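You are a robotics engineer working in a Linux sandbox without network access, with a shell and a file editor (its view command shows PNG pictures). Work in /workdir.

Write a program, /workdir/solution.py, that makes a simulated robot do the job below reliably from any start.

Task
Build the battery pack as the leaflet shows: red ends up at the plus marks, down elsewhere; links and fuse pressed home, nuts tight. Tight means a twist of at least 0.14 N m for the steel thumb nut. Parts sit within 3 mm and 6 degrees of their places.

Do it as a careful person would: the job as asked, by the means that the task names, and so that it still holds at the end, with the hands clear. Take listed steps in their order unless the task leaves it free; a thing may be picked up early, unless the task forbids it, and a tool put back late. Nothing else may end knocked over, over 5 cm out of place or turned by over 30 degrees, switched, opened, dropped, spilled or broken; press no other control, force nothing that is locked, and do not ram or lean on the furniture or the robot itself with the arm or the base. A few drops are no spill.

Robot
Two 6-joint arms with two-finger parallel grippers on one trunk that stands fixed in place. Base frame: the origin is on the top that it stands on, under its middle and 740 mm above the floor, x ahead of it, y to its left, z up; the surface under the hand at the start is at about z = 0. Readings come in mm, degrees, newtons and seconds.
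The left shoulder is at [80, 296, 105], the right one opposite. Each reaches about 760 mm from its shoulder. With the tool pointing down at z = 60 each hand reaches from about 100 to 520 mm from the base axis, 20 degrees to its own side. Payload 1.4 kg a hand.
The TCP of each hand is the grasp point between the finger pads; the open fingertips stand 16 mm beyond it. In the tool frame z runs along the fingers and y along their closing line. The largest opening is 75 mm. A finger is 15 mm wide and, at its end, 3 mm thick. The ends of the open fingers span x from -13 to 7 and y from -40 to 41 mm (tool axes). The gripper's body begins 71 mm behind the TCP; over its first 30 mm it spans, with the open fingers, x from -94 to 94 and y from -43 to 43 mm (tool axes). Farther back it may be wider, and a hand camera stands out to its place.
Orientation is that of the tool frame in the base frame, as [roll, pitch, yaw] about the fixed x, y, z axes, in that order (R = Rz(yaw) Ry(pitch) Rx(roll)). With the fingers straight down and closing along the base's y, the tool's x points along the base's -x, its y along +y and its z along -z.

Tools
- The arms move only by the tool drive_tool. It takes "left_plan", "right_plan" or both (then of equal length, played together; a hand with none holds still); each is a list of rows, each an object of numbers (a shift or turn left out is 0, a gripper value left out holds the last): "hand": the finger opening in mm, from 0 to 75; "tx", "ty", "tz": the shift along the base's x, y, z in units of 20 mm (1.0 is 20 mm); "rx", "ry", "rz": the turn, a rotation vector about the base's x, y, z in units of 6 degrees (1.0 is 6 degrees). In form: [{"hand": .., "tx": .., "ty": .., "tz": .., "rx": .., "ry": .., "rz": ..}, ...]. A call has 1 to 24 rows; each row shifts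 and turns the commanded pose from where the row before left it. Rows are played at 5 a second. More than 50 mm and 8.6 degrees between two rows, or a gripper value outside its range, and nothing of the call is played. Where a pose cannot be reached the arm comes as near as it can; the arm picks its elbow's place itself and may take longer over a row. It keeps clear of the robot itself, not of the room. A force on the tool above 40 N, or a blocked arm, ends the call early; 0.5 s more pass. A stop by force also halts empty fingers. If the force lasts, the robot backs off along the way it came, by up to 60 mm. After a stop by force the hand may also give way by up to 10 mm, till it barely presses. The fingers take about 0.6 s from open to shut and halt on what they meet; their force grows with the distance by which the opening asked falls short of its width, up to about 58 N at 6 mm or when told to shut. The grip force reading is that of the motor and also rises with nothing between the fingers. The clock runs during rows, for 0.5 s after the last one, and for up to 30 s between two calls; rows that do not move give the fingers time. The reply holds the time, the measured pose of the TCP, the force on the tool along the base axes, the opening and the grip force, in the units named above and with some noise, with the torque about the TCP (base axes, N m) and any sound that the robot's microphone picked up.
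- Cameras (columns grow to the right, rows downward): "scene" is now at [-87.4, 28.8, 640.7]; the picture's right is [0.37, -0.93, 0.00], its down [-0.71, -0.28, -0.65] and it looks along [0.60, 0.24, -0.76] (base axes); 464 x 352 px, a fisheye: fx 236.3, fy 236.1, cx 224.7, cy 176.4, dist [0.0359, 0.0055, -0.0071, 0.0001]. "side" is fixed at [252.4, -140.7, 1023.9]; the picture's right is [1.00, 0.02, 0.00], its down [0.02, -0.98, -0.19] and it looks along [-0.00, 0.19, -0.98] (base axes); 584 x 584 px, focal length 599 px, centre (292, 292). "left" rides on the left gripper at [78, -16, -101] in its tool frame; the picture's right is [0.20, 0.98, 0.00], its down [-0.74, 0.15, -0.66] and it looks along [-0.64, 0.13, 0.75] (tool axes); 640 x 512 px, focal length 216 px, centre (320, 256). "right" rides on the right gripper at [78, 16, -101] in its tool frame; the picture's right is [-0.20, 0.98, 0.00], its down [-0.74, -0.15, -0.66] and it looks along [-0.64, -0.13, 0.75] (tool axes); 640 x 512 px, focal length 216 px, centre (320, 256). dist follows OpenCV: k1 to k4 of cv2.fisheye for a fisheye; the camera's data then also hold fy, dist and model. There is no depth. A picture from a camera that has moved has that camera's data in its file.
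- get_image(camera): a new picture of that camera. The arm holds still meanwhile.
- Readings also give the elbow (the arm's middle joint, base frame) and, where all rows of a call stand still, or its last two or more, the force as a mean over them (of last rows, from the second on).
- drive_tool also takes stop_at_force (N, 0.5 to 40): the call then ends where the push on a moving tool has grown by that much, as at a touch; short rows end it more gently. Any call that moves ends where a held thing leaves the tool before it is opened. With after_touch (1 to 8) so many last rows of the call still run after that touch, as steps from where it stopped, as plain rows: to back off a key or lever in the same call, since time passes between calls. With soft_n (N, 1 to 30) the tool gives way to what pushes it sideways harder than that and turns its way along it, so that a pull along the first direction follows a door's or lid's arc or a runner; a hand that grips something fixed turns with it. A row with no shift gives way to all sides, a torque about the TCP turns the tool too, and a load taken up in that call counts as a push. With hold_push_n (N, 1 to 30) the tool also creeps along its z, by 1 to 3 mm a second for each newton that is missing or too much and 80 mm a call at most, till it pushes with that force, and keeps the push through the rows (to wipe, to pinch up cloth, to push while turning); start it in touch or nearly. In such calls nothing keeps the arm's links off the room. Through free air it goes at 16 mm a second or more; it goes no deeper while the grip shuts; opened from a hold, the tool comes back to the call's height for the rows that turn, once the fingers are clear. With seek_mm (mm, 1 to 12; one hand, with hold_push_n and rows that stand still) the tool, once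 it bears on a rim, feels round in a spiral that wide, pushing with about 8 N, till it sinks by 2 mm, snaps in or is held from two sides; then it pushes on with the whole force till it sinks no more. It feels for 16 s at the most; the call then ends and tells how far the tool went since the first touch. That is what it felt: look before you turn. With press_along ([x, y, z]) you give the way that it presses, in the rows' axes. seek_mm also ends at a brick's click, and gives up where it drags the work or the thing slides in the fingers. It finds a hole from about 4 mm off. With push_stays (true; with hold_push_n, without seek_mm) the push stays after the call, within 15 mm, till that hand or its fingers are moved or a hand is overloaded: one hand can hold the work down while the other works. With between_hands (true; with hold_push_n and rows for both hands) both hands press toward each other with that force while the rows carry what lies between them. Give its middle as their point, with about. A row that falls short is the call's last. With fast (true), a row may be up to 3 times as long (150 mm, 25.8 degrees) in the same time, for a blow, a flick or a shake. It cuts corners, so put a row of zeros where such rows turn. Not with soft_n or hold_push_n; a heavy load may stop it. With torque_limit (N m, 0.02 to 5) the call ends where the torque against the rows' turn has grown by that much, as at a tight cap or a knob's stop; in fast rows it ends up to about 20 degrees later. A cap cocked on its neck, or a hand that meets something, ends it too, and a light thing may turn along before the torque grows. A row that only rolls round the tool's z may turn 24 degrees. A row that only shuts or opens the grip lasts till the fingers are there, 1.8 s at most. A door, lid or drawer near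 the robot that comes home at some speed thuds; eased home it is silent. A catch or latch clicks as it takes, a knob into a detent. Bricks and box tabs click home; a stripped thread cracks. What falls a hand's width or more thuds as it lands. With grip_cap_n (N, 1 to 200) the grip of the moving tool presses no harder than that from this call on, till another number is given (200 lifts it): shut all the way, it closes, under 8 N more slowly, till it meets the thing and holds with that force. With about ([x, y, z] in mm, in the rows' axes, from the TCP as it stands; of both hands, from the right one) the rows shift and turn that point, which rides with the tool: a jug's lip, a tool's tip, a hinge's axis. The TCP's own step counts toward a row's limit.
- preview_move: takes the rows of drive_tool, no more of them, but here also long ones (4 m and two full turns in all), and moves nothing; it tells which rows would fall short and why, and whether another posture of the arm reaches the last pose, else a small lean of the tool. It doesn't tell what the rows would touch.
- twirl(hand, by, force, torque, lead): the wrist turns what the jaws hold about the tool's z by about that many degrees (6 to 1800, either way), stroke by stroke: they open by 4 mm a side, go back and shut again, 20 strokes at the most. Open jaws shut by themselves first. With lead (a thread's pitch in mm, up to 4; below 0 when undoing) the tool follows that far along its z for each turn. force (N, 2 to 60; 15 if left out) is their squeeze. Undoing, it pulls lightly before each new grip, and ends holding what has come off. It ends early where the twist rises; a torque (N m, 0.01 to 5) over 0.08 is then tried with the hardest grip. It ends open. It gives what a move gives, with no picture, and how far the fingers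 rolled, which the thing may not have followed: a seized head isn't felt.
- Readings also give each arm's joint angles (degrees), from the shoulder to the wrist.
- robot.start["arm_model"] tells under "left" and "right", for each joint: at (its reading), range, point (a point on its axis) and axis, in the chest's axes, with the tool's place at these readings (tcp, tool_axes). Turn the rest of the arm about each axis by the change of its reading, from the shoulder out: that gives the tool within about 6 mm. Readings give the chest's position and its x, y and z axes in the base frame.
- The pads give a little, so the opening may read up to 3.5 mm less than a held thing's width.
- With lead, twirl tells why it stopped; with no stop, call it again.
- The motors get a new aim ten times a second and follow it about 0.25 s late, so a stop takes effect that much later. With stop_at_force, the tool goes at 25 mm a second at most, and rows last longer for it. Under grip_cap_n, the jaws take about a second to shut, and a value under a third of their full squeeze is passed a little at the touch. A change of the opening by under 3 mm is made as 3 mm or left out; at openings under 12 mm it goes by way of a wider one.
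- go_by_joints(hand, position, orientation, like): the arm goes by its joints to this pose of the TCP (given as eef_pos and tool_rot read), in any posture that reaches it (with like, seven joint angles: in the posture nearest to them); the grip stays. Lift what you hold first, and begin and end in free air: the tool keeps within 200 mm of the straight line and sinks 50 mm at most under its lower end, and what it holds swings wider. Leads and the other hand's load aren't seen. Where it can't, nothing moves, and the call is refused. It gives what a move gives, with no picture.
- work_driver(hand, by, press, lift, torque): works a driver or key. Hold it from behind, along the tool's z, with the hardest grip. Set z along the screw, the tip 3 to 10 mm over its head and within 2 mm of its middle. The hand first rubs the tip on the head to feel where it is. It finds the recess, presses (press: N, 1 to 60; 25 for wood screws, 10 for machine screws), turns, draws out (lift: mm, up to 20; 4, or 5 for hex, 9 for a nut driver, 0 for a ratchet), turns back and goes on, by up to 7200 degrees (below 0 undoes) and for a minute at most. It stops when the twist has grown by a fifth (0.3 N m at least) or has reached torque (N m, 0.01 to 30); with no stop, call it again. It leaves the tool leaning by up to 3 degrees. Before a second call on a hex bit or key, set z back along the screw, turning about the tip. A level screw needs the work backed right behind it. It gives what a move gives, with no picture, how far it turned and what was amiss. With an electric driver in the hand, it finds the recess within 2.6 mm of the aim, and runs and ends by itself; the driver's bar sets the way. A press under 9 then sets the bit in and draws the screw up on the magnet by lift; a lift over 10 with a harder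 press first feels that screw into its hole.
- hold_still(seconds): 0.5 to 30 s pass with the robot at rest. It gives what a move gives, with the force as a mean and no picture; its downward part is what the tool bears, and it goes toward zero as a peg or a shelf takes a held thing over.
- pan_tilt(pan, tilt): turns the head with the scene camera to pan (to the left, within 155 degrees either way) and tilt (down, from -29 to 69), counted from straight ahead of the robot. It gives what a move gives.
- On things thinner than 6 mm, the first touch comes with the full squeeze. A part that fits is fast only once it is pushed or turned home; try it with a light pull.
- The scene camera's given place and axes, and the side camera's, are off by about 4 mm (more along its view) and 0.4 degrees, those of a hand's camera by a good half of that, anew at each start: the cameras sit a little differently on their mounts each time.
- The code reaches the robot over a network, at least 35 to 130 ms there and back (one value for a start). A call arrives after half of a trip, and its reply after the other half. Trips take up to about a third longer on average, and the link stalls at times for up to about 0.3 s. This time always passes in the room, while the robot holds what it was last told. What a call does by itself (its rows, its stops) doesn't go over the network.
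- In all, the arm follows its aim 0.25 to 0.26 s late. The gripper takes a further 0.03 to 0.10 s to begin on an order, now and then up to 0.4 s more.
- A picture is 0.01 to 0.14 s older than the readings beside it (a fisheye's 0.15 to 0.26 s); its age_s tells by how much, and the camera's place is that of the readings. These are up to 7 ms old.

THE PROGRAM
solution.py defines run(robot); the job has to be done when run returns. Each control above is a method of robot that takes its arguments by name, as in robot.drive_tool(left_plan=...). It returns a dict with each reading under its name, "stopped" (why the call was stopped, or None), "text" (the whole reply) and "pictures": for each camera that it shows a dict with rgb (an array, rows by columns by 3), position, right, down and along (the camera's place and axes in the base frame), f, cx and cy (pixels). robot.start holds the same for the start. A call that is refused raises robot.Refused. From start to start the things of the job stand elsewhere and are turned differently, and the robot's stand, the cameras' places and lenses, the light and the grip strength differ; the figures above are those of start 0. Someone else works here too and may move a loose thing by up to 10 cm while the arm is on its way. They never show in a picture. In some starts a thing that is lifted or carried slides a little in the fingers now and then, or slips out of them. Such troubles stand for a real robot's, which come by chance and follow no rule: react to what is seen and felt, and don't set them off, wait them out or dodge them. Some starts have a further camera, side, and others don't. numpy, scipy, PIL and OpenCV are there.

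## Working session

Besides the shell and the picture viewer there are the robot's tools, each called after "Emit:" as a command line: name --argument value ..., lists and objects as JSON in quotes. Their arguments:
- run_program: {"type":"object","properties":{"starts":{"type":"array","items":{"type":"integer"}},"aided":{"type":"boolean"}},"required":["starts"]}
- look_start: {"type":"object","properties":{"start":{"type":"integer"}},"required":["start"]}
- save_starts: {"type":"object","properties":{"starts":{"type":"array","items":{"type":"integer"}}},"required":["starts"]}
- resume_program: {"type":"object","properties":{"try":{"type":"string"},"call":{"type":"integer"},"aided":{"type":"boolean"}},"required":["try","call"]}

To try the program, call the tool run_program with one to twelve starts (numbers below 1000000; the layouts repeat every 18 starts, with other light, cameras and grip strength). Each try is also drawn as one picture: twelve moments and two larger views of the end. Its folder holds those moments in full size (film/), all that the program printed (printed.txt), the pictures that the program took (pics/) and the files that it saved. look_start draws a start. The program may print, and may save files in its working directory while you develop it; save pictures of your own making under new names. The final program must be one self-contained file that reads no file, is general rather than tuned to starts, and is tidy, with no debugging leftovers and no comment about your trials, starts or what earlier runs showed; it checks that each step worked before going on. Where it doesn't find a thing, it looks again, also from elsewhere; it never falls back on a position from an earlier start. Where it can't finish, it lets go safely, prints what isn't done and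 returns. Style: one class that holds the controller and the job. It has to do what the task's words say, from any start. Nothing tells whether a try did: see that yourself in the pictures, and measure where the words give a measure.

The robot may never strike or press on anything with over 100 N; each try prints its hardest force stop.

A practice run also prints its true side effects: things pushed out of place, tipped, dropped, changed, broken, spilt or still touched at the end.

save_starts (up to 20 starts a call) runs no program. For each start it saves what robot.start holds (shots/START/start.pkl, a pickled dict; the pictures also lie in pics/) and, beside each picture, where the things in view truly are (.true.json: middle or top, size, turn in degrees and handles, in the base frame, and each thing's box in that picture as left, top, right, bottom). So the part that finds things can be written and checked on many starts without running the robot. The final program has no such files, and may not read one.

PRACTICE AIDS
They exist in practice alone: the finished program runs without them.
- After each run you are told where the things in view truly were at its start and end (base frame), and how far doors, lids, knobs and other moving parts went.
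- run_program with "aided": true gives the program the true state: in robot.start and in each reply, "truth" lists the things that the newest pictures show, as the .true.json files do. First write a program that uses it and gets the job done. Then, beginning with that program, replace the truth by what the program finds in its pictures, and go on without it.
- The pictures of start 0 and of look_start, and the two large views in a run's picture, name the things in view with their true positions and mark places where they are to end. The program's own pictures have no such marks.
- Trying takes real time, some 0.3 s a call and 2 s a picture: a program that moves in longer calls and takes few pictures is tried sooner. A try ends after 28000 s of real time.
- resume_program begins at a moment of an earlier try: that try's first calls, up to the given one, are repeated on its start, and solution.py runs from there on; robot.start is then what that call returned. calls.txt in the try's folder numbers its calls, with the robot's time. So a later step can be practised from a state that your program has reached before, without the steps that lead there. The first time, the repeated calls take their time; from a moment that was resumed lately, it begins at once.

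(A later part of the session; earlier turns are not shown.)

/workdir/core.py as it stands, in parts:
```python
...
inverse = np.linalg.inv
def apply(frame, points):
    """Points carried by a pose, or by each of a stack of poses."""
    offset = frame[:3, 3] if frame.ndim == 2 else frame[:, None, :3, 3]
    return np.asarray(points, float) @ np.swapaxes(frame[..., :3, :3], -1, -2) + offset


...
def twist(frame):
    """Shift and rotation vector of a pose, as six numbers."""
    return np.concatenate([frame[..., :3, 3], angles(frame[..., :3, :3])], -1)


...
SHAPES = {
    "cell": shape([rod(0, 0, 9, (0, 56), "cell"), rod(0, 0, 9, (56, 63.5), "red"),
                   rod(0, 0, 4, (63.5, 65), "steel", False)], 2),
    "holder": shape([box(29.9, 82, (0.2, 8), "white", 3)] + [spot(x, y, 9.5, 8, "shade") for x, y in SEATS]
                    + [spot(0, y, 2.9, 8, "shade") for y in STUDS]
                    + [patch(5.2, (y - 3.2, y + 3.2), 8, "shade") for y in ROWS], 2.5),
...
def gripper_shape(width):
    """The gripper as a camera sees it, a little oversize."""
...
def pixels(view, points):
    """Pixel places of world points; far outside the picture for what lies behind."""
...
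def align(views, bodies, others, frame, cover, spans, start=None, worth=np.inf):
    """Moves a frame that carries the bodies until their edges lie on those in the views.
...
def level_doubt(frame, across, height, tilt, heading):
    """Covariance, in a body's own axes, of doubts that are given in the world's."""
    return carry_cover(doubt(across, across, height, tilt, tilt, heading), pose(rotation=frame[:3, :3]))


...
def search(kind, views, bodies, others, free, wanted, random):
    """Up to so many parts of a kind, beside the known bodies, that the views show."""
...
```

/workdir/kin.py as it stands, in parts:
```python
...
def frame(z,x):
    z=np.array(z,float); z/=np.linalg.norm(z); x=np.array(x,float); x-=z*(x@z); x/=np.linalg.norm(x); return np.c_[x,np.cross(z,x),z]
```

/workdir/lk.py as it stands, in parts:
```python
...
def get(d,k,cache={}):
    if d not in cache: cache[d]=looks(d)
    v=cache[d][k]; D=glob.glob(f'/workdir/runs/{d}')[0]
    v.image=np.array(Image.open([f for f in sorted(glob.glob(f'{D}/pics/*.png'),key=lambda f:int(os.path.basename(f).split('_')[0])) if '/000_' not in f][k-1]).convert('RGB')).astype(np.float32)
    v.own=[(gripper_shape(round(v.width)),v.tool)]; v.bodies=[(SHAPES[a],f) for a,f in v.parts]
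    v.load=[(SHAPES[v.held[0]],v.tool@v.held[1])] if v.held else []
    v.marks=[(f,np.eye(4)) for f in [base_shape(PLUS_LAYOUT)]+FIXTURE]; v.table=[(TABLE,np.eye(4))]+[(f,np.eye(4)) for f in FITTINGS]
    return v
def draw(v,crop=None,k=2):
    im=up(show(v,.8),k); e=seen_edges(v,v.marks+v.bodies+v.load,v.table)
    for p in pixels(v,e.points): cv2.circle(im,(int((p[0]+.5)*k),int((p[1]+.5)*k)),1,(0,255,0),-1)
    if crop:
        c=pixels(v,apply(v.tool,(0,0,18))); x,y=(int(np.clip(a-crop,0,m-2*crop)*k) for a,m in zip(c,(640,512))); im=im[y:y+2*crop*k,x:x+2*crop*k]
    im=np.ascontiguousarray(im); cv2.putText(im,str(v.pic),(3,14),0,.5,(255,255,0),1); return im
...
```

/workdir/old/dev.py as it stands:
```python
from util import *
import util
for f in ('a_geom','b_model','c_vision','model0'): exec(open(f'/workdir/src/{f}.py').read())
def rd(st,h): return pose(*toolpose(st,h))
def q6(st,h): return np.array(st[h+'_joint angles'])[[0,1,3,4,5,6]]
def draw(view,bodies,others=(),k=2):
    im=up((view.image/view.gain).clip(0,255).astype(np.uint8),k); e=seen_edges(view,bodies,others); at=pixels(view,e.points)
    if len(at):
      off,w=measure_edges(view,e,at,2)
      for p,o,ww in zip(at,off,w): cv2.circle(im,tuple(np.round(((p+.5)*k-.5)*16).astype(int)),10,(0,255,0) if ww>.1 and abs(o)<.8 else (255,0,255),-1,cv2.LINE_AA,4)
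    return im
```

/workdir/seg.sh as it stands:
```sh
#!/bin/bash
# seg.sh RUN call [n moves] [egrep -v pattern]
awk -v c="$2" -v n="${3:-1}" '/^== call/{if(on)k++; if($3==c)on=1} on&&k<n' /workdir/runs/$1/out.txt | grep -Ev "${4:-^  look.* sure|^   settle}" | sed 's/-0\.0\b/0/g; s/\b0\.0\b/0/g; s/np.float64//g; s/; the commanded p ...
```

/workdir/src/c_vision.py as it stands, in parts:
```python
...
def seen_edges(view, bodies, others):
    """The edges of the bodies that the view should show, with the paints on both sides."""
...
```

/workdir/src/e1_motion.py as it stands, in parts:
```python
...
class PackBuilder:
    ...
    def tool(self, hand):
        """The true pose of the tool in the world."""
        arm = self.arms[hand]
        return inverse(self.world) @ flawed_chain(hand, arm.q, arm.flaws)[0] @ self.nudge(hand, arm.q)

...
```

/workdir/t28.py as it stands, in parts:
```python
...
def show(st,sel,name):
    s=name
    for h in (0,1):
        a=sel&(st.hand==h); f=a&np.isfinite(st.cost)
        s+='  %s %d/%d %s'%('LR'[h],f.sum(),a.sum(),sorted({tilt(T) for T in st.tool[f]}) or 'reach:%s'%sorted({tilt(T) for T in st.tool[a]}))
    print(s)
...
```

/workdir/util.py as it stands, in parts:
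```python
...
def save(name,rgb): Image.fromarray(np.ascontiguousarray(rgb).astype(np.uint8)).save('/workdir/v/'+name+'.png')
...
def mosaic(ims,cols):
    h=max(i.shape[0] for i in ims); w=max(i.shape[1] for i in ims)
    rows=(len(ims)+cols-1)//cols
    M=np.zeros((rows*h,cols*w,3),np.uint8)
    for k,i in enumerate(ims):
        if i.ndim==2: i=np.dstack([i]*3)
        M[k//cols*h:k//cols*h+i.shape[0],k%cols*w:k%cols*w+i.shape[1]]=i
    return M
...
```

```bash
cd /workdir && W=60 ./seg.sh 025_start66 1277 1 "load|drive|settle" | awk '{printf "%s %s; ",$2,$3}'; C=45 Z=5 COLS=3 python lk.py 025_start66 356 359 365 367 368 370; sed -n 1,56p src/b2_things.py | grep -n '"link"\|"fuse"\|"board"\|"holder"' -A4 | cut -d- -f2- | cut -c1-170
```

```text
call 1277; 0.0s ('right',; 355 r; 356 r; 357 r; 358 r; 359 r; 360 r; 361 r; 362 l; 363 r; 364 r; 365 r; 366 r; 367 r; 368 r; 369 r; 370 r; True fuse; battery pack; 45:    "holder": shape([box(29.9, 82, (0.2, 8), "white", 3)] + [spot(x, y, 9.5, 8, "shade") for x, y in SEATS]
                    + [spot(0, y, 2.9, 8, "shade") for y in STUDS]
                    + [patch(5.2, (y - 3.2, y + 3.2), 8, "shade") for y in ROWS], 2.5),
7.9, 0.4), "orange")], 1.5),
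    "spacer": shape([rod(0, 0, 5.5, (0, 14), "black")], 1.2),
 10, FUSE_Y + 10), (1.6, 9.6), "black"),
                    box((-1.5, 13.7), (41.6, 50.6), (1.6, 10.3), "yellow"),
                    box(12.6, 14.6, (1.6, 13.6), "fins", edges=False)], 2),
    "nut": shape([rod(0, 0, 9.4, (5, 14), "steel"), rod(0, 0, 6, (0, 5), "steel"), spot(0, 0, 2.3, 14, "black")], 1.2),
7.2, 0), "fuse"),
                   box(8.2, 0.5, (-7, 0), "steel", edges=False)], 1)}
# How a kind goes into its place: from what height it comes straight down, at what height above its place it
```

View /workdir/v/tmp.png

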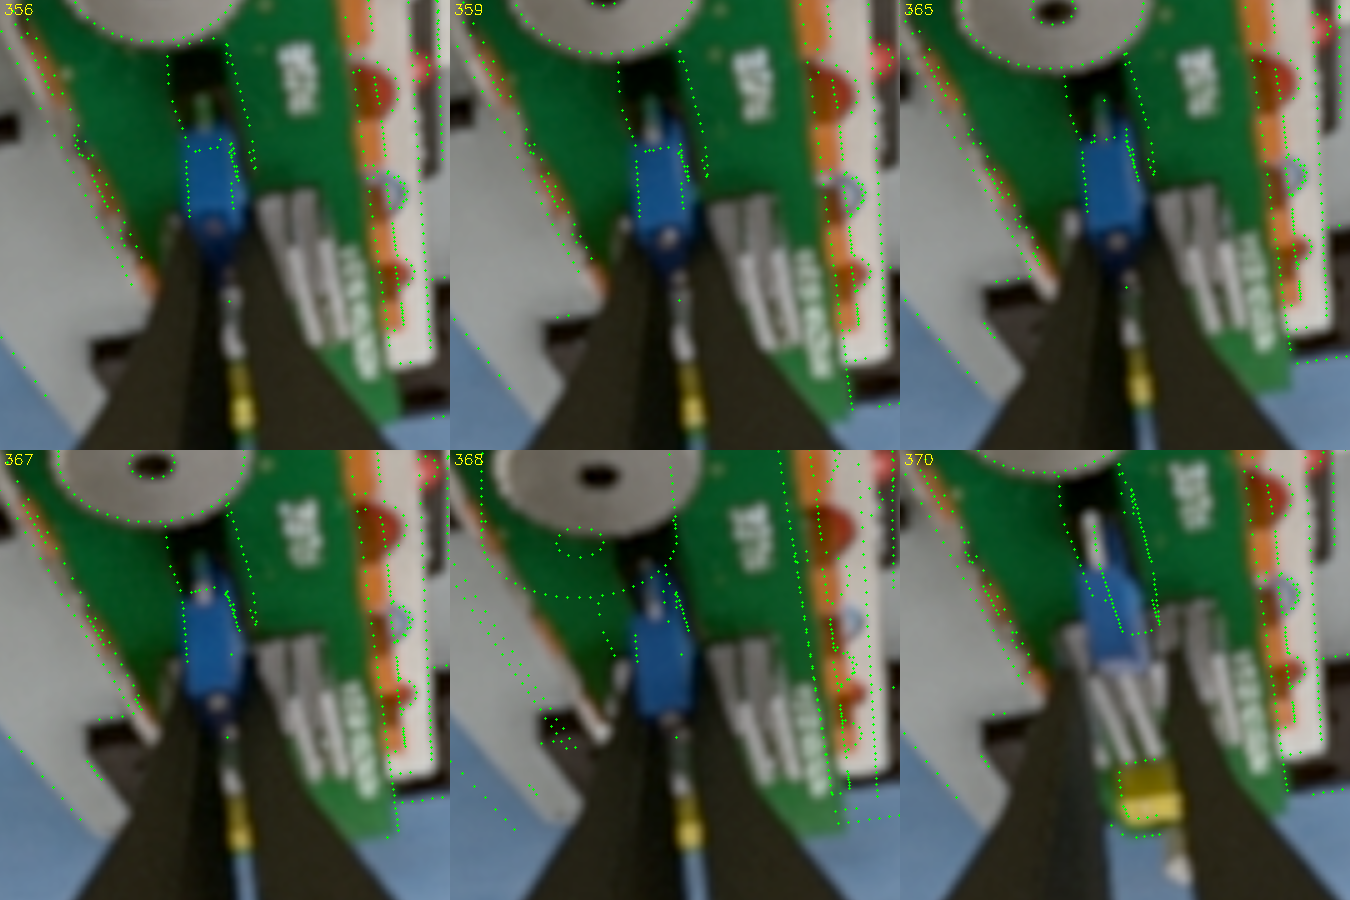

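```bash
cd /workdir && cat > lk2.py <<'E'
"""python lk2.py run:pic:x,y,z ... crop about a world point, raw (no overlay unless O=1) -> v/tmp.png"""
from lk import *
ims=[]
for a in sys.argv[1:]:
    r,k,*p=a.split(':'); v=get(r,int(k)); C=int(os.environ.get('C',30)); Z=int(os.environ.get('Z',6))
    pt=np.array([float(x) for x in p[0].split(',')]) if p else apply(v.tool,(0,0,14))
    x,y=(int(np.clip(c-C,0,m-2*C)) for c,m in zip(pixels(v,pt),(640,512)))
    im=draw(v,None,Z) if os.environ.get('O') else up(show(v,.8),Z)
    im=np.ascontiguousarray(im[y*Z:(y+2*C)*Z,x*Z:(x+2*C)*Z]); cv2.putText(im,r[-2:]+':'+k,(3,14),0,.5,(255,255,0),1); ims.append(im)
save('tmp',mosaic(ims,min(len(ims),int(os.environ.get('COLS',4)))))
E
W=110 ./seg.sh 025_start66 1240 2 "settle" | cut -c1-110; C=28 Z=6 python lk2.py 025_start66:361 025_start66:362:0,-39,130 025_start66:346 025_start66:349 025_start66:350 025_start66:351 025_start66:353 025_start66:354; sed -n 48,56p src/b2_things.py
```

```text
== call 1240 t=1815 fuse 1 cpu 178
plan 0.1s ('left', 'pick', 'tilt', 10, '[-178.5 30.5 17.9]', 'cost 5.9', 'w19')
look 345 l sure 0.88/426 [0.1 0.2 -0.7 0 0.1 0] tcp [-179.2 32.4 50.9]
sight fuse OK e0.92/87 o0.90 moved [-0.1 0.1 0] 0.1deg 
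look 346 l sure 0.88/395 [-0.8 0.9 -0.1 0 -0.1 -0.2] tcp [-177.6 30.2 34.3]
sight fuse OK e0.87/87 o0.89 moved [-0.1 0.2 0] 0.3deg 
look 347 l sure 0.91/342 [0.6 -0.1 0.4 0 0 0.2] tcp [-179.5 31.0 17.0]
sight fuse OK e0.88/87 o0.89 moved [-0.1 -0.1 0] 0.2deg 
drive 1255 {} 0 1.0s went [0 -0.1 -0.1] F [-0.4 1.1 -0.2] w17.6 g60
look 348 l sure 0.92/335 [0.3 0.4 -0.1 0 -0.1 0] tcp [-179.4 30.7 17.6]
load e0.78/64 o0.85 slip [-0.2 0 -0.1 0 0 0] w17.6 at [-178.8 30.7 2.9] z [-56.5 9.5] yaw 80.5 
look 349 l sure 0.91/399 [-0.4 0 -0.1 0 0 0] tcp [-179.1 30.2 49.2]
load e0.74/64 o0.88 slip [0 0 0 0 0 0] w17.6 at [-178.5 30.1 34.5] z [-56.5 9.5] yaw 80.5 
== call 1258 t=1835 fuse 1 cpu 179
plan 0.9s ('left', 'hand_over', 'tilt', -31, '[-72.4 175.6 111.5]', 'cost 4.9', 'w5')
look 350 l sure 0.88/307 [0.8 0.8 -0.3 -0.2 0.2 0.1] tcp [-73.8 176.2 112.8]
load e0.83/63 o0.78 slip [0 0 0 0 0 0] w17.6 at [-73.4 167.2 101.2] z [-15.1 -42.4] yaw 168.8 
look 351 r sure 0.80/438 [0.9 0.9 -1.1 -0.2 0.1 -0.2] tcp [-102.8 132.8 130.1]
sight fuse OK e0.59/43 o0.74 moved [0 -0.3 -0.3] 0.0deg 
look 352 r sure 0.74/449 [0.3 -0.1 0.2 0 -0.1 -0.1] tcp [-88.2 143.8 121.0]
sight fuse OK e0.41/42 o0.35 FAR moved [0.1 -0.1 -0.2] 0.2deg 
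look 353 r sure 0.73/420 [0.1 0.9 -0.5 -0.1 0.1 0] tcp [-81.0 151.9 114.5]
sight fuse OK e0.27/41 o0.34 BAD moved [0 0 0] 0.0deg 
drive 1273 {} 0 1.0s went [-0.8 0 -0.6] F [1.7 2.1 -0.2] w3.8 g60
drive 1274 {} 27.6 1.0s went [-0.1 -0.1 0.1] F [1.9 -1.0 0.9] w27.8 g0
look 354 r sure 0.73/455 [-1.4 0.2 0 0 0 0] tcp [-80.5 151.7 113.5]
load e0.44/36 o0.63 slip [0.1 0 0 0 0.1 0] w3.8 at [-72.2 166.2 101.3] z [-15.1 -42.3] yaw -11.2 
    "link": shape([box(23.6, 6.2, (0.3, 9.7), "orange", 0.5), box(4.8, 2.9, (-7.9, 0.4), "orange")], 1.5),
    "spacer": shape([rod(0, 0, 5.5, (0, 14), "black")], 1.2),
    "board": shape([box(20, 82, (0, 1.6), "green", 1), box(4, (FUSE_Y - 10, FUSE_Y + 10), (1.6, 9.6), "black"),
                    box((-1.5, 13.7), (41.6, 50.6), (1.6, 10.3), "yellow"),
                    box(12.6, 14.6, (1.6, 13.6), "fins", edges=False)], 2),
    "nut": shape([rod(0, 0, 9.4, (5, 14), "steel"), rod(0, 0, 6, (0, 5), "steel"), spot(0, 0, 2.3, 14, "black")], 1.2),
    "fuse": shape([box(9.2, 2.7, (0, 11.1), "fuse"), box(2.3, 2.15, (-7.2, 0), "fuse"),
                   box(8.2, 0.5, (-7, 0), "steel", edges=False)], 1)}
# How a kind goes into its place: from what height it comes straight down, at what height above its place it
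```

View /workdir/v/tmp.png

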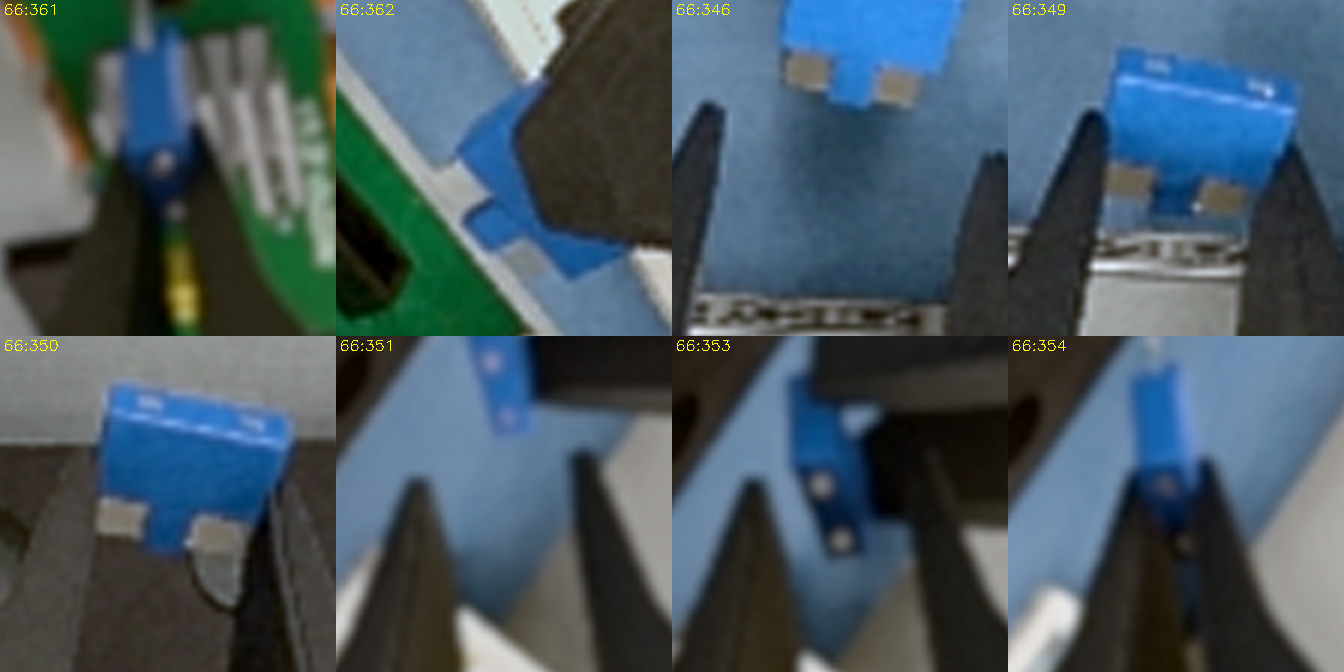

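```bash
cd /workdir && cat > /tmp/a.py <<'E'
import sys; sys.path.insert(0,'/workdir')
from lk import *
r='025_start66'; v=get(r,362); own=get(r,361); a=get(r,363); c=get(r,364)
ims=[];Z=8;C=26
for w in (v,own):
  for held in (own.held,a.held,c.held):
    fr=own.tool@held[1]; w.own=[(gripper_shape(round(own.width)),own.tool)]
    im=up(show(w,.8),Z); e=seen_edges(w,[(SHAPES['fuse'],fr)],[])
    for p in pixels(w,e.points): cv2.circle(im,(int((p[0]+.5)*Z),int((p[1]+.5)*Z)),2,(0,255,0),-1)
    for p in pixels(w,apply(own.tool,np.array([(x,s*2,z) for s in(-1,1) for x,z in((4.5,16),(-.7,16),(6.3,13),(-6.4,13),(6,2),(-15.8,2))]))): cv2.circle(im,(int((p[0]+.5)*Z),int((p[1]+.5)*Z)),2,(255,0,0),-1)
    x,y=(int(np.clip(c-C,0,m-2*C)) for c,m in zip(pixels(w,(own.tool@own.held[1])[:3,3]),(640,512)))
    ims.append(im[y*Z:(y+2*C)*Z,x*Z:(x+2*C)*Z])
save('tmp',mosaic(ims,3))
E
python /tmp/a.py; sed -n 87,240p src/c_vision.py
```

```text
def body_edges(form, frame, eye):
    """Edge points of a body, with its rods' outlines as seen from the eye; their directions and paints."""
    points, along, owner = [form.points], [form.along], [form.owner]
    local = apply(inverse(frame), eye)
    for k in np.flatnonzero(form.round & form.bulky):
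        low, high = form.low[k], form.high[k]
        centre, radius = (low + high)[:2] / 2, (high[0] - low[0]) / 2
        away = local[:2] - centre
        if not form.solids[k].edges or np.hypot(*away) < 1.2 * radius or high[2] - low[2] < 3:
            continue
        z = np.linspace(low[2] + 1, high[2] - 1, int((high[2] - low[2]) / form.step) + 1)
        for side in (-1, 1):
            a = np.arctan2(away[1], away[0]) + side * np.arccos(radius / np.hypot(*away))
            points.append(np.c_[np.tile(centre + radius * np.array([np.cos(a), np.sin(a)]), (len(z), 1)), z])
            along.append(np.tile(UP, (len(z), 1)))
            owner.append(np.full(len(z), k))
    return apply(frame, np.vstack(points)), np.vstack(along) @ frame[:3, :3].T, form.paint[np.concatenate(owner)]


def seen_edges(view, bodies, others):
    """The edges of the bodies that the view should show, with the paints on both sides."""
    eye = view.frame[:3, 3]
    found = [body_edges(form, frame, eye) for form, frame in bodies]
    points, along, own = (np.concatenate(column) for column in zip(*found))
    body = np.concatenate([np.full(len(f[0]), k) for k, f in enumerate(found)])
    at = pixels(view, points)
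    run = pixels(view, points + 0.2 * along) - at
    length = np.linalg.norm(run, axis=1) * 5 * np.linalg.norm(points - eye, axis=1) / view.f
    keep = in_picture(view, at, 5) & (length > 0.15)
    points, at, run, body, own = (x[keep] for x in (points, at, run, body, own))
    normal = unit(run[:, ::-1] * (1, -1))
    everything = list(bodies) + list(others) + view.own
    steps = np.array([0.0, -1.0, 1.0, -2.5, 2.5])
    reach, paint, which = (x.reshape(5, -1) for x in trace(
        everything, eye, rays_of(view, at + steps[:, None, None] * normal).reshape(-1, 3)))
    depth = np.linalg.norm(points - eye, axis=1)
    hand = which >= len(bodies) + len(others)
    keep = (reach[0] > depth - 0.6) & (paint[1] != paint[2]) & ~(hand & (reach < depth + 3)).any(0)
    keep &= (reach[1:3] > depth - 12).all(0) & (which[1:3] == body).any(0)
    keep &= np.linalg.norm(PALETTE[paint[2]] - PALETTE[paint[1]], axis=1) > 30
    clean = (paint[1] == paint[3]) & (paint[2] == paint[4])
    facing = np.where((which[1] == body) & ((paint[1] == own) | (paint[2] != own) | (which[2] != body)), 1, -1)
    return SimpleNamespace(points=points[keep], normal=normal[keep], before=paint[1][keep], after=paint[2][keep],
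                           clean=clean[keep], facing=facing[keep])


def edge_strength(image, view, edges, at, gap):
    """How like the expected change of paint the picture is across these places: 0 to 1."""
    before, after = (sample(image, at + s * gap * edges.normal) / view.gain for s in (-1, 1))
    want = PALETTE[edges.after] - PALETTE[edges.before]
    change = after - before
    share = (change * want).sum(-1) / (want ** 2).sum(-1)
    agreement = share * np.linalg.norm(want, axis=-1) / (np.linalg.norm(change, axis=-1) + 4)
    return np.clip(2 * share, 0, 1) * np.clip(agreement, 0, 1) ** 2


def measure_edges(view, edges, at, span):
    """Offsets in pixels from these places to the edges in the picture, and their weights.

    A vivid paint is known by its hue, whatever lies beside it; steel mirrors its surroundings, so
    any contrast counts there; elsewhere the colour has to change as the two paints say.
    """
    steps = np.arange(-span - 1.5, span + 1.6, 0.5)
    line = at[:, None] + steps[:, None] * edges.normal[:, None]
    beside = 0.7 * edges.normal[:, None, ::-1] * (1, -1)
    colours = (sample(view.image, line + beside) + sample(view.image, line - beside)) / (2 * view.gain)
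    want = PALETTE[edges.after] - PALETTE[edges.before]
    size = np.linalg.norm(want, axis=1)[:, None]
    change = (colours[:, 4:] + colours[:, 3:-1] - colours[:, 1:-3] - colours[:, :-4]) / 2
    wide = colours[:, 6:] - colours[:, :-6]
    slope = np.einsum("nkc,nc->nk", change, want) / size ** 2
    likeness = np.clip(np.einsum("nkc,nc->nk", wide, want) / size / (np.linalg.norm(wide, axis=2) + 4), 0, 1) ** 2
    own = np.where(edges.facing > 0, edges.before, edges.after)
    vivid = np.isin(own, VIVID)
    shiny = (own == CODE["steel"]) & (edges.before + edges.after - own != CODE["black"])
    if vivid.any() or shiny.any():
        inside = (classify(colours) == own[:, None]).astype(float)
        drop = (inside[:, :-6] + inside[:, 1:-5] - inside[:, 6:] - inside[:, 5:-1]) * edges.facing[:, None]
        likeness[vivid], likeness[shiny] = np.clip(drop[vivid], 0.6 * likeness[vivid] ** 2, 1), 0.45
        slope[vivid | shiny] = np.linalg.norm(change[vivid | shiny], axis=2) / 110
    inner = slope[:, 1:-1]
    peak = (inner >= slope[:, :-2]) & (inner > slope[:, 2:])
    nearness = np.exp(-0.5 * (steps[3:-3] / (0.8 * span)) ** 2)
    merit = peak * np.sqrt(np.clip(inner, 0, 0.8)) * likeness * nearness
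    best, row = merit.argmax(1), np.arange(len(at))
    weight = (merit[row, best] > 0) * np.clip(4 * inner[row, best] - 0.3, 0, 1) * likeness[row, best]
    # The lens blurs light, not picture values: the edge itself is placed in linear light.
    window = colours[row[:, None], np.clip(best[:, None] + np.arange(-1, 8), 0, len(steps) - 1)]
    light = (np.maximum(window, 0) / 100) ** GAMMA
    rise = np.diff(np.einsum("nkc,nc->nk", light, light[:, -2] - light[:, 1]), axis=1)
    rise = np.maximum(rise - 0.3 * rise.max(1, keepdims=True), 0) + 1e-9
    offset = steps[3:-3][best] + rise @ np.arange(-1.75, 2, 0.5) / rise.sum(1)
    return offset, weight * np.clip(size[:, 0] / 90, 0.3, 1) * np.where(edges.clean, 1, 0.3)


def steady_gain(gain, earlier):
    """A picture's colour gain with the cast that its camera usually has."""
    cast = np.median([other / other[1] for other in earlier], axis=0)
    return cast * np.mean(gain / cast)


def balance(view, edges):
    """Sets the picture's colour gain from the plate beside its edges."""
    at = pixels(view, edges.points)
    found = [sample(view.image, at[side == CODE["plate"]] + 4 * s * edges.normal[side == CODE["plate"]])
             for s, side in ((-1, edges.before), (1, edges.after)) if (side == CODE["plate"]).sum() > 15]
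    if found:
        view.gain = np.maximum(np.percentile(np.vstack(found), 60, axis=0) / PAINT["plate"], 0.2)


def edge_slopes(view, edges, points, frame):
    """How far each edge moves across itself, in pixels, per mm and degree that the frame moves."""
    at = pixels(view, points)
    push = np.stack([((pixels(view, points + 0.1 * frame[:3, k]) - at) * edges.normal).sum(1) * 10
                     for k in range(3)], 1)
    return at, np.hstack([push, np.radians(np.cross(apply(inverse(frame), points), push))])


def align(views, bodies, others, frame, cover, spans, start=None, worth=np.inf):
    """Moves a frame that carries the bodies until their edges lie on those in the views.

    The covariance gives the doubt in the frame's six freedoms, in its own axes. Blur may also swell
    or shrink the bodies a little, and a view's edges count for worth independent ones at the most.
    The result holds the new frame, its covariance and the share of the expected edges that was found.
    """
    prior = np.eye(7) / 0.5 ** 2
    prior[:6, :6] = inverse(cover)
    now, known, score, count = frame if start is None else start, prior, 0.0, 0
    for span in spans:
        carry = now @ inverse(frame)
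        placed = [(form, carry @ place) for form, place in bodies]
        rows = []
        for view in views:
            edges = seen_edges(view, placed, others)
            if len(edges.points):
                at, slopes = edge_slopes(view, edges, edges.points, now)
                offset, weight = measure_edges(view, edges, at, span)
                rows.append((np.c_[slopes, edges.facing], offset, weight, weight / (1 + weight.sum() / worth),
                             np.where(edges.clean, 1, 0.3)))
        if not rows:
            break
        slopes, offset, weight, say, due = (np.concatenate(column) for column in zip(*rows))
        drift, step = np.r_[twist(inverse(frame) @ now), 0], np.zeros(7)
        for scale in np.geomspace(0.7 * span, max(0.45, 0.15 * span), 6):
            left = offset - slopes @ step
            trust = say / (1 + (left / scale) ** 2) ** 2 / (1.5 * scale) ** 2
            known = prior + (slopes.T * trust) @ slopes
            step = np.linalg.solve(known, slopes.T @ (trust * offset) - prior @ drift)
        now = now @ untwist(step[:6])
        good = np.clip(4 * weight, 0, 1) * np.exp(-0.5 * ((offset - slopes @ step) / 0.8) ** 2)
        score, count = (good * due).sum() / due.sum(), due.sum()
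    return SimpleNamespace(frame=now, cover=inverse(known)[:6, :6], score=score, count=count)
```

View /workdir/v/tmp.png

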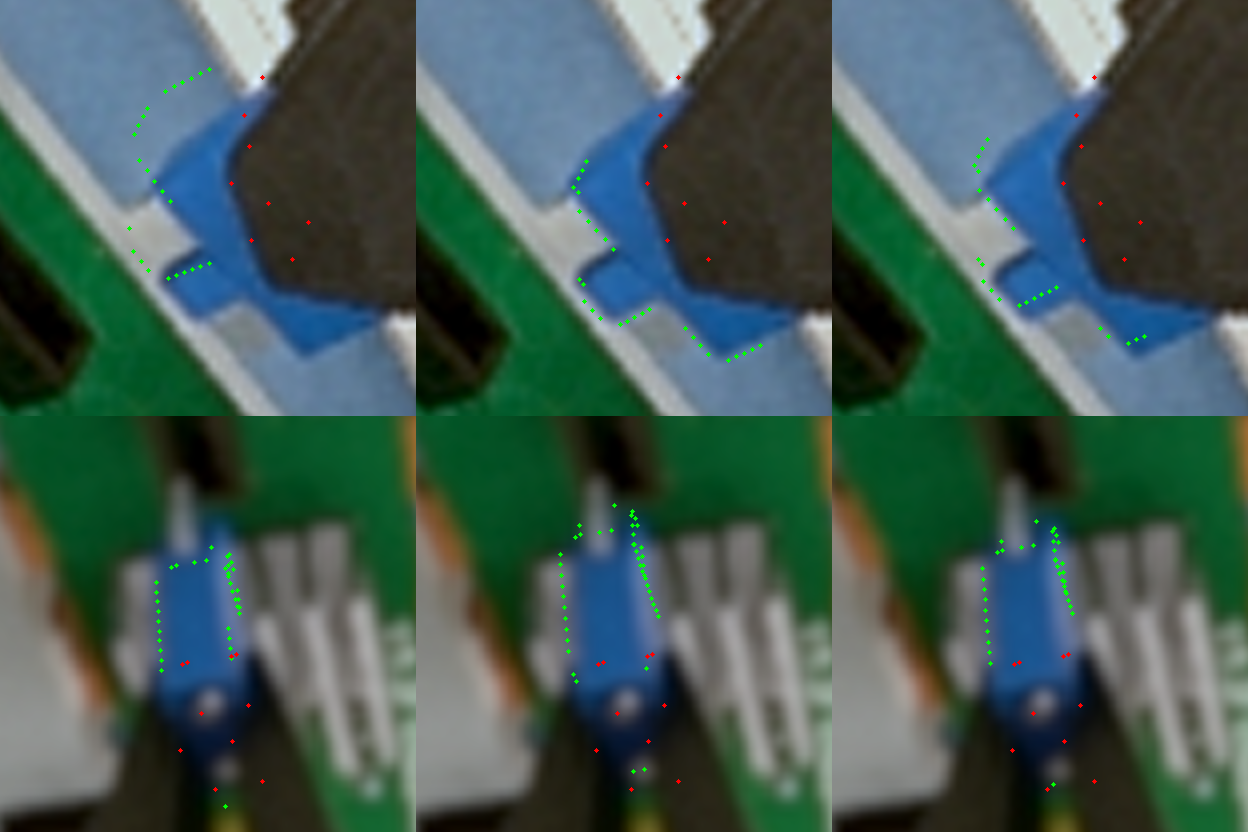

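```bash
cd /workdir && cat > /tmp/a.py <<'E'
import sys; sys.path.insert(0,'/workdir')
from lk import *
r='025_start66'; v=get(r,362); own=get(r,361)
print(twist(inverse(own.tool)@v.other[0]).round(2), v.frame[:3,3].round(), own.frame[:3,3].round())
for w in (own,v):
    w.own=[(gripper_shape(round(own.width)),own.tool),(gripper_shape(74),v.tool)]
    for kind,fr in w.parts:
        if kind in('board','nut','holder'):
            oth=[(SHAPES[a],f) for a,f in w.parts if f is not fr]+w.marks+w.table
            f=align([w],[(SHAPES[kind],fr)],oth,fr,level_doubt(fr,2,.01,.01,1),(4,3,2,2)); print(w.pic,kind,(f.frame[:3,3]-fr[:3,3]).round(2),round(f.score,2),int(f.count))
E
python /tmp/a.py; grep -h "load2" runs/025_start*/out.txt | sed 's/-0\.0\b/0/g; s/\b0\.0\b/0/g; s/ at .*yaw [-0-9.]*//; s/^ *//' | awk '$0 !~ /w1[67]\./' | head -40
```

```text
[-0.1 -0.4  0.2  0.1 -0.1  0. ] [-106.   20.  229.] [ -17. -152.  218.]
361 holder [0.  0.3 0. ] 0.82 126
361 board [0.1 1.8 0. ] 0.79 118
361 nut [0. 0. 0.] 0.0 0
361 nut [-0.3  0.4  0. ] 0.87 83
362 holder [-0.4  0.1 -0. ] 0.87 95
362 board [ 0.2 -0.3 -0. ] 0.81 126
362 nut [0. 0. 0.] 0.0 0
362 nut [-0.9  0.4 -0. ] 0.75 84
load2 e0.89/85 o0.94 slip [0 0 -0.3 0 -0.1 0] w11.7 ERR [0.1 0.2 0]
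load2 e0.87/71 o0.90 slip [0.2 0 -0.4 0 0.1 0] w11.7 ERR [-0.8 -0.3 0.2]
load2 e0.95/24 o0.76 slip [-0.8 0.1 0.8 0 -0.5 0] w11.2 ERR [0.5 -0.1 0.2]
load2 e0.92/33 o0.86 FAR slip [1.4 0 -2.1 0 -0.3 0] w10.4 ERR [-0.1 0.5 -0.3]
load2 e0.86/252 o0.78 slip [-0.1 0 -0.3 0 0 0] w25.0 ERR [-0.2 0 0.3]
load2 e0.90/94 o0.96 slip [0.1 -0.1 -0.2 0 -0.2 -0.1] w11.8 ERR [0 -0.5 0.2]
load2 e0.78/82 o0.94 slip [0.2 -0.1 -0.6 0 0.4 0] w11.8 ERR [0.6 0.5 -0.9]
load2 e0.85/70 o0.93 slip [0.2 0 0 0 0.1 0] w11.8 ERR [-0.6 -0.2 -0.7]
load2 e0.83/21 o0.50 slip [-0.3 0 0.1 0 -0.3 0] w10.9 ERR [0.2 0.1 -0.7]
load2 e0.79/69 o0.87 slip [0.3 0 -0.2 0 -0.3 0] w11.6 ERR [-0.6 0 0.2]
load2 e0.87/110 o0.95 slip [0.3 0 -0.4 0 -0.3 0] w46.7 ERR [-0.3 -0.1 -0.1]
load2 e0.79/61 o0.83 slip [0.6 0.1 -0.9 0 0.2 0.1] w11.9 ERR [-0.5 -0.2 -0.1]
load2 e0.89/21 o0.69 slip [0.4 0 -0.9 0 0 0] w10.4 ERR [0.1 -0.2 -0.3]
load2 e0.28/336 o0.56 slip [-0.5 0 -0.5 0 -0.7 0] w29.3 ERR [-0.5 -0.6 0.5]
load2 e0.63/47 o0.50 FAR slip [1.7 0 -1.1 0 1.7 0] w3.8 
load2 e0.94/102 o0.96 slip [0.1 0 -0.3 0 -0.3 0] w11.6 ERR [0.4 0.5 0.1]
load2 e0.89/38 o0.79 slip [-0.5 0 0.8 0 -0.3 0] w10.9 ERR [0.6 0.1 0]
load2 e0.54/48 o0.38 slip [-0.2 0 -0.3 0 0 0] w4.0 
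load2 e0.48/578 o0.29 slip [0.3 0 0.3 0 0.2 0] w59.5 ERR [0.3 0 0.3]
load2 e0.94/91 o0.86 slip [0.3 0 -0.1 0 0 0] w11.8 ERR [-0.5 0 -0.3]
load2 e0.82/22 o0.86 slip [0.4 0 -0.5 0 0.4 0] w10.8 ERR [-0.3 0.6 0.1]
load2 e0.81/89 o0.64 slip [-0.2 0 0.5 0 -0.5 0] w18.1 
load2 e0.88/67 o0.89 slip [0.2 0 -0.4 0 -0.3 0] w12.0 ERR [0.5 0.3 -0.6]
load2 e0.93/20 o0.91 slip [0 0 -0.2 0 0.2 0] w11.3 ERR [-0.8 -0.4 0.4]
load2 e0.90/20 o0.69 slip [-0.4 -0.1 0.1 0 -0.4 0] w10.7 ERR [-0.3 -0.6 -0.3]
load2 e0.69/328 o0.71 slip [0.1 0 -0.3 0.1 -1.0 -0.1] w29.1 ERR [0.4 0.2 -0.1]
load2 e0.68/48 o0.46 slip [0.2 0 -0.5 0 0.7 0] w4.2 
load2 e0.64/44 o0.44 slip [-0.1 0 -0.5 0 -0.3 0] w4.2 
load2 e0.86/65 o0.91 slip [0.8 0 -1.0 0 0.6 0] w11.6 ERR [-0.3 0.2 -0.4]
load2 e0.85/710 o0.57 slip [0.3 0 0.2 0 0.1 0] w58.9 ERR [0.2 -0.5 0]
load2 e0.79/66 o0.90 slip [1.0 0 -0.7 0 0.4 0] w11.8 ERR [-0.1 -0.3 0.1]
load2 e0.83/62 o0.94 slip [0 0 0.6 0 -0.1 0] w11.8 ERR [-0.3 -0.4 -0.7]
load2 e0.96/30 o0.64 slip [0 0 -0.1 0 0 0] w10.3 ERR [-0.9 -0.8 0]
load2 e0.88/36 o0.61 slip [0.2 0.1 0.1 0 0 0] w10.3 ERR [-0.2 -0.6 0.1]
load2 e0.90/30 o0.69 slip [0.3 0 0.2 0 0 0] w10.6 ERR [0 0.1 0.1]
load2 e0.74/56 o0.60 FAR slip [1.6 0 -1.2 0 5.4 0] w3.8 
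load2 e0.91/108 o0.93 slip [0.1 -0.1 -0.6 0 -0.3 0] w12.1 ERR [-0.5 0.2 0.4]
load2 e0.94/32 o0.82 slip [0.1 0 -0.8 0 0.5 0] w10.6 ERR [-0.6 0 -0.5]
load2 e0.74/284 o0.75 slip [0.3 0 0.1 0 0.2 0] w25.1 ERR [0.5 -0.4 -0.4]
load2 e0.62/142 o0.89 slip [0.2 0 -0.6 0 0.5 0] w9.4 ERR [0.1 -1.0 -1.3]
```

```bash
cd /workdir && for k in 54 56 57 58 59 60 61 62 63 64 65; do c=$(grep "== call" runs/025_start$k/out.txt | tail -1 | awk '{print $3}'); echo -n "$k: "; W=200 ./seg.sh 025_start$k $c | python -c "
import sys,re
o=[]
for l in sys.stdin:
    if l.startswith('load'):
        m=re.search(r'(e\S+)/.*w([\d.]+) at \[(.*?)\] z \[(.*?)\]',l); x,y,z=map(float,m[3].split()); w=m[2]
        if z<120 or 'load2' in l: o.append('%s(%.1f %.1f %.1f)'%('2'*('load2' in l)+'F'*('FAR' in l),x,y+38,z-105.6))
    elif 'snap' in l: o.append('*')
    elif 'hold_push' in l: o.append('S' if 'seek' in l else 'P'+l.split('_n\': ')[1][:2])
    elif 'standing' in l: o.append(l.split('fuse')[1].strip())
print('w'+w,' '.join(o))"; done
```

```text
54: w3.9 (0.6 1.9 10.9) (0.7 0.8 10.8) (0.7 0.4 10.6) (0.9 -0.1 10.5) * (-0.1 -3.4 4.2) e0.49/67 o0.30 [0.1 0 0.2] 0.1deg
56: w3.9 (-0.4 1.3 10.4) (-0.4 0.2 10.1) (0.4 0.1 6.1) * P21 (0.6 0.6 0.4) e0.73/69 o0.48 [0.2 0 0.3] 0.2deg
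57: w3.8 2F(0.5 -4.7 26.1) F(0.0 1.6 8.8) (-0.3 -0.4 9.8) (0.6 -0.5 9.7) (-0.5 0.7 10.0) (0.6 0.7 5.8) * P21 (0.9 0.8 0.3) e0.75/68 o0.53 [0.2 0 0.3] 0.2deg
58: w4.0 2(0.5 -1.2 25.1) (0.7 -0.1 10.5) (0.3 0.8 9.3) (1.0 -0.3 11.2) (-0.1 -0.2 11.3) (-0.2 -0.2 5.3) * P21 (0.2 -0.5 0.2) e0.86/62 o0.43 [-0.1 0 0] 0.2deg
59: w4.0 F(0.3 -0.7 8.1) (0.3 1.1 9.6) (0.0 0.6 9.0) (-0.1 0.1 9.7) (0.5 0.5 4.8) * P21 (0.5 -0.1 -0.6) e0.86/69 o0.41 [0.2 0 0.2] 0.1deg
60: w4.2 2(-1.0 -2.7 24.4) (0.0 0.1 10.7) (0.9 0.3 7.2) P21 (0.7 0.3 7.3) S (0.9 0.4 7.4) 2(1.2 -1.0 22.8) (0.8 0.3 10.4) (1.1 -0.7 10.9) (-0.5 -0.5 8.9) (0.6 0.3 10.3) (-1.0 -0.2 5.0) * P21 (-0.9 0.1 0.7) e0.68/51 o0.45 FAR [-0.3 0 -2.8] 1.9deg
61: w4.3 (0.3 -0.4 10.0) (-0.1 -0.5 7.8) P21 (0.0 1.1 6.4) S (-0.4 2.7 3.4) * P21 (-0.2 1.7 0.7) e0.61/64 o0.39 [-0.2 0 -0.2] 0.2deg
62: w3.8 (1.2 0.4 8.6) (0.3 0.8 9.6) (0.1 0.4 9.7) (-1.2 1.2 7.1) P21 F(-0.9 -1.9 5.6) S (-1.0 -2.0 5.7) 2F(1.2 5.4 24.0) (-1.1 0.1 8.4) (0.5 0.7 9.6) (0.3 0.3 9.4) F(-1.1 -0.7 6.2) * P21 (-1.1 -1.9 1.0) e0.69/44 o0.40 FAR [-0.4 0 -1.5] 2.3deg
63: w4.2 (-0.5 0.2 9.0) (-0.5 -0.4 9.3) (0.2 0.4 11.0) (0.0 0.3 5.8) * P21 (-0.1 1.1 0.2) e0.79/67 o0.52 [-0.1 0 -0.1] 0.2deg
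64: w3.8 (1.9 0.3 10.2) (0.5 -0.2 10.1) (-0.1 0.0 5.8) * P21 (0.1 0.7 0.4) e0.80/66 o0.43 [-0.1 0 0] 0.2deg
65: w4.0 2(0.0 -0.3 25.6) (-0.6 0.2 10.0) (0.1 -0.1 8.5) (0.0 -0.3 7.1) * P21 (0.3 -0.6 0.8) e0.86/67 o0.40 [0 0 0.1] 0.2deg
```

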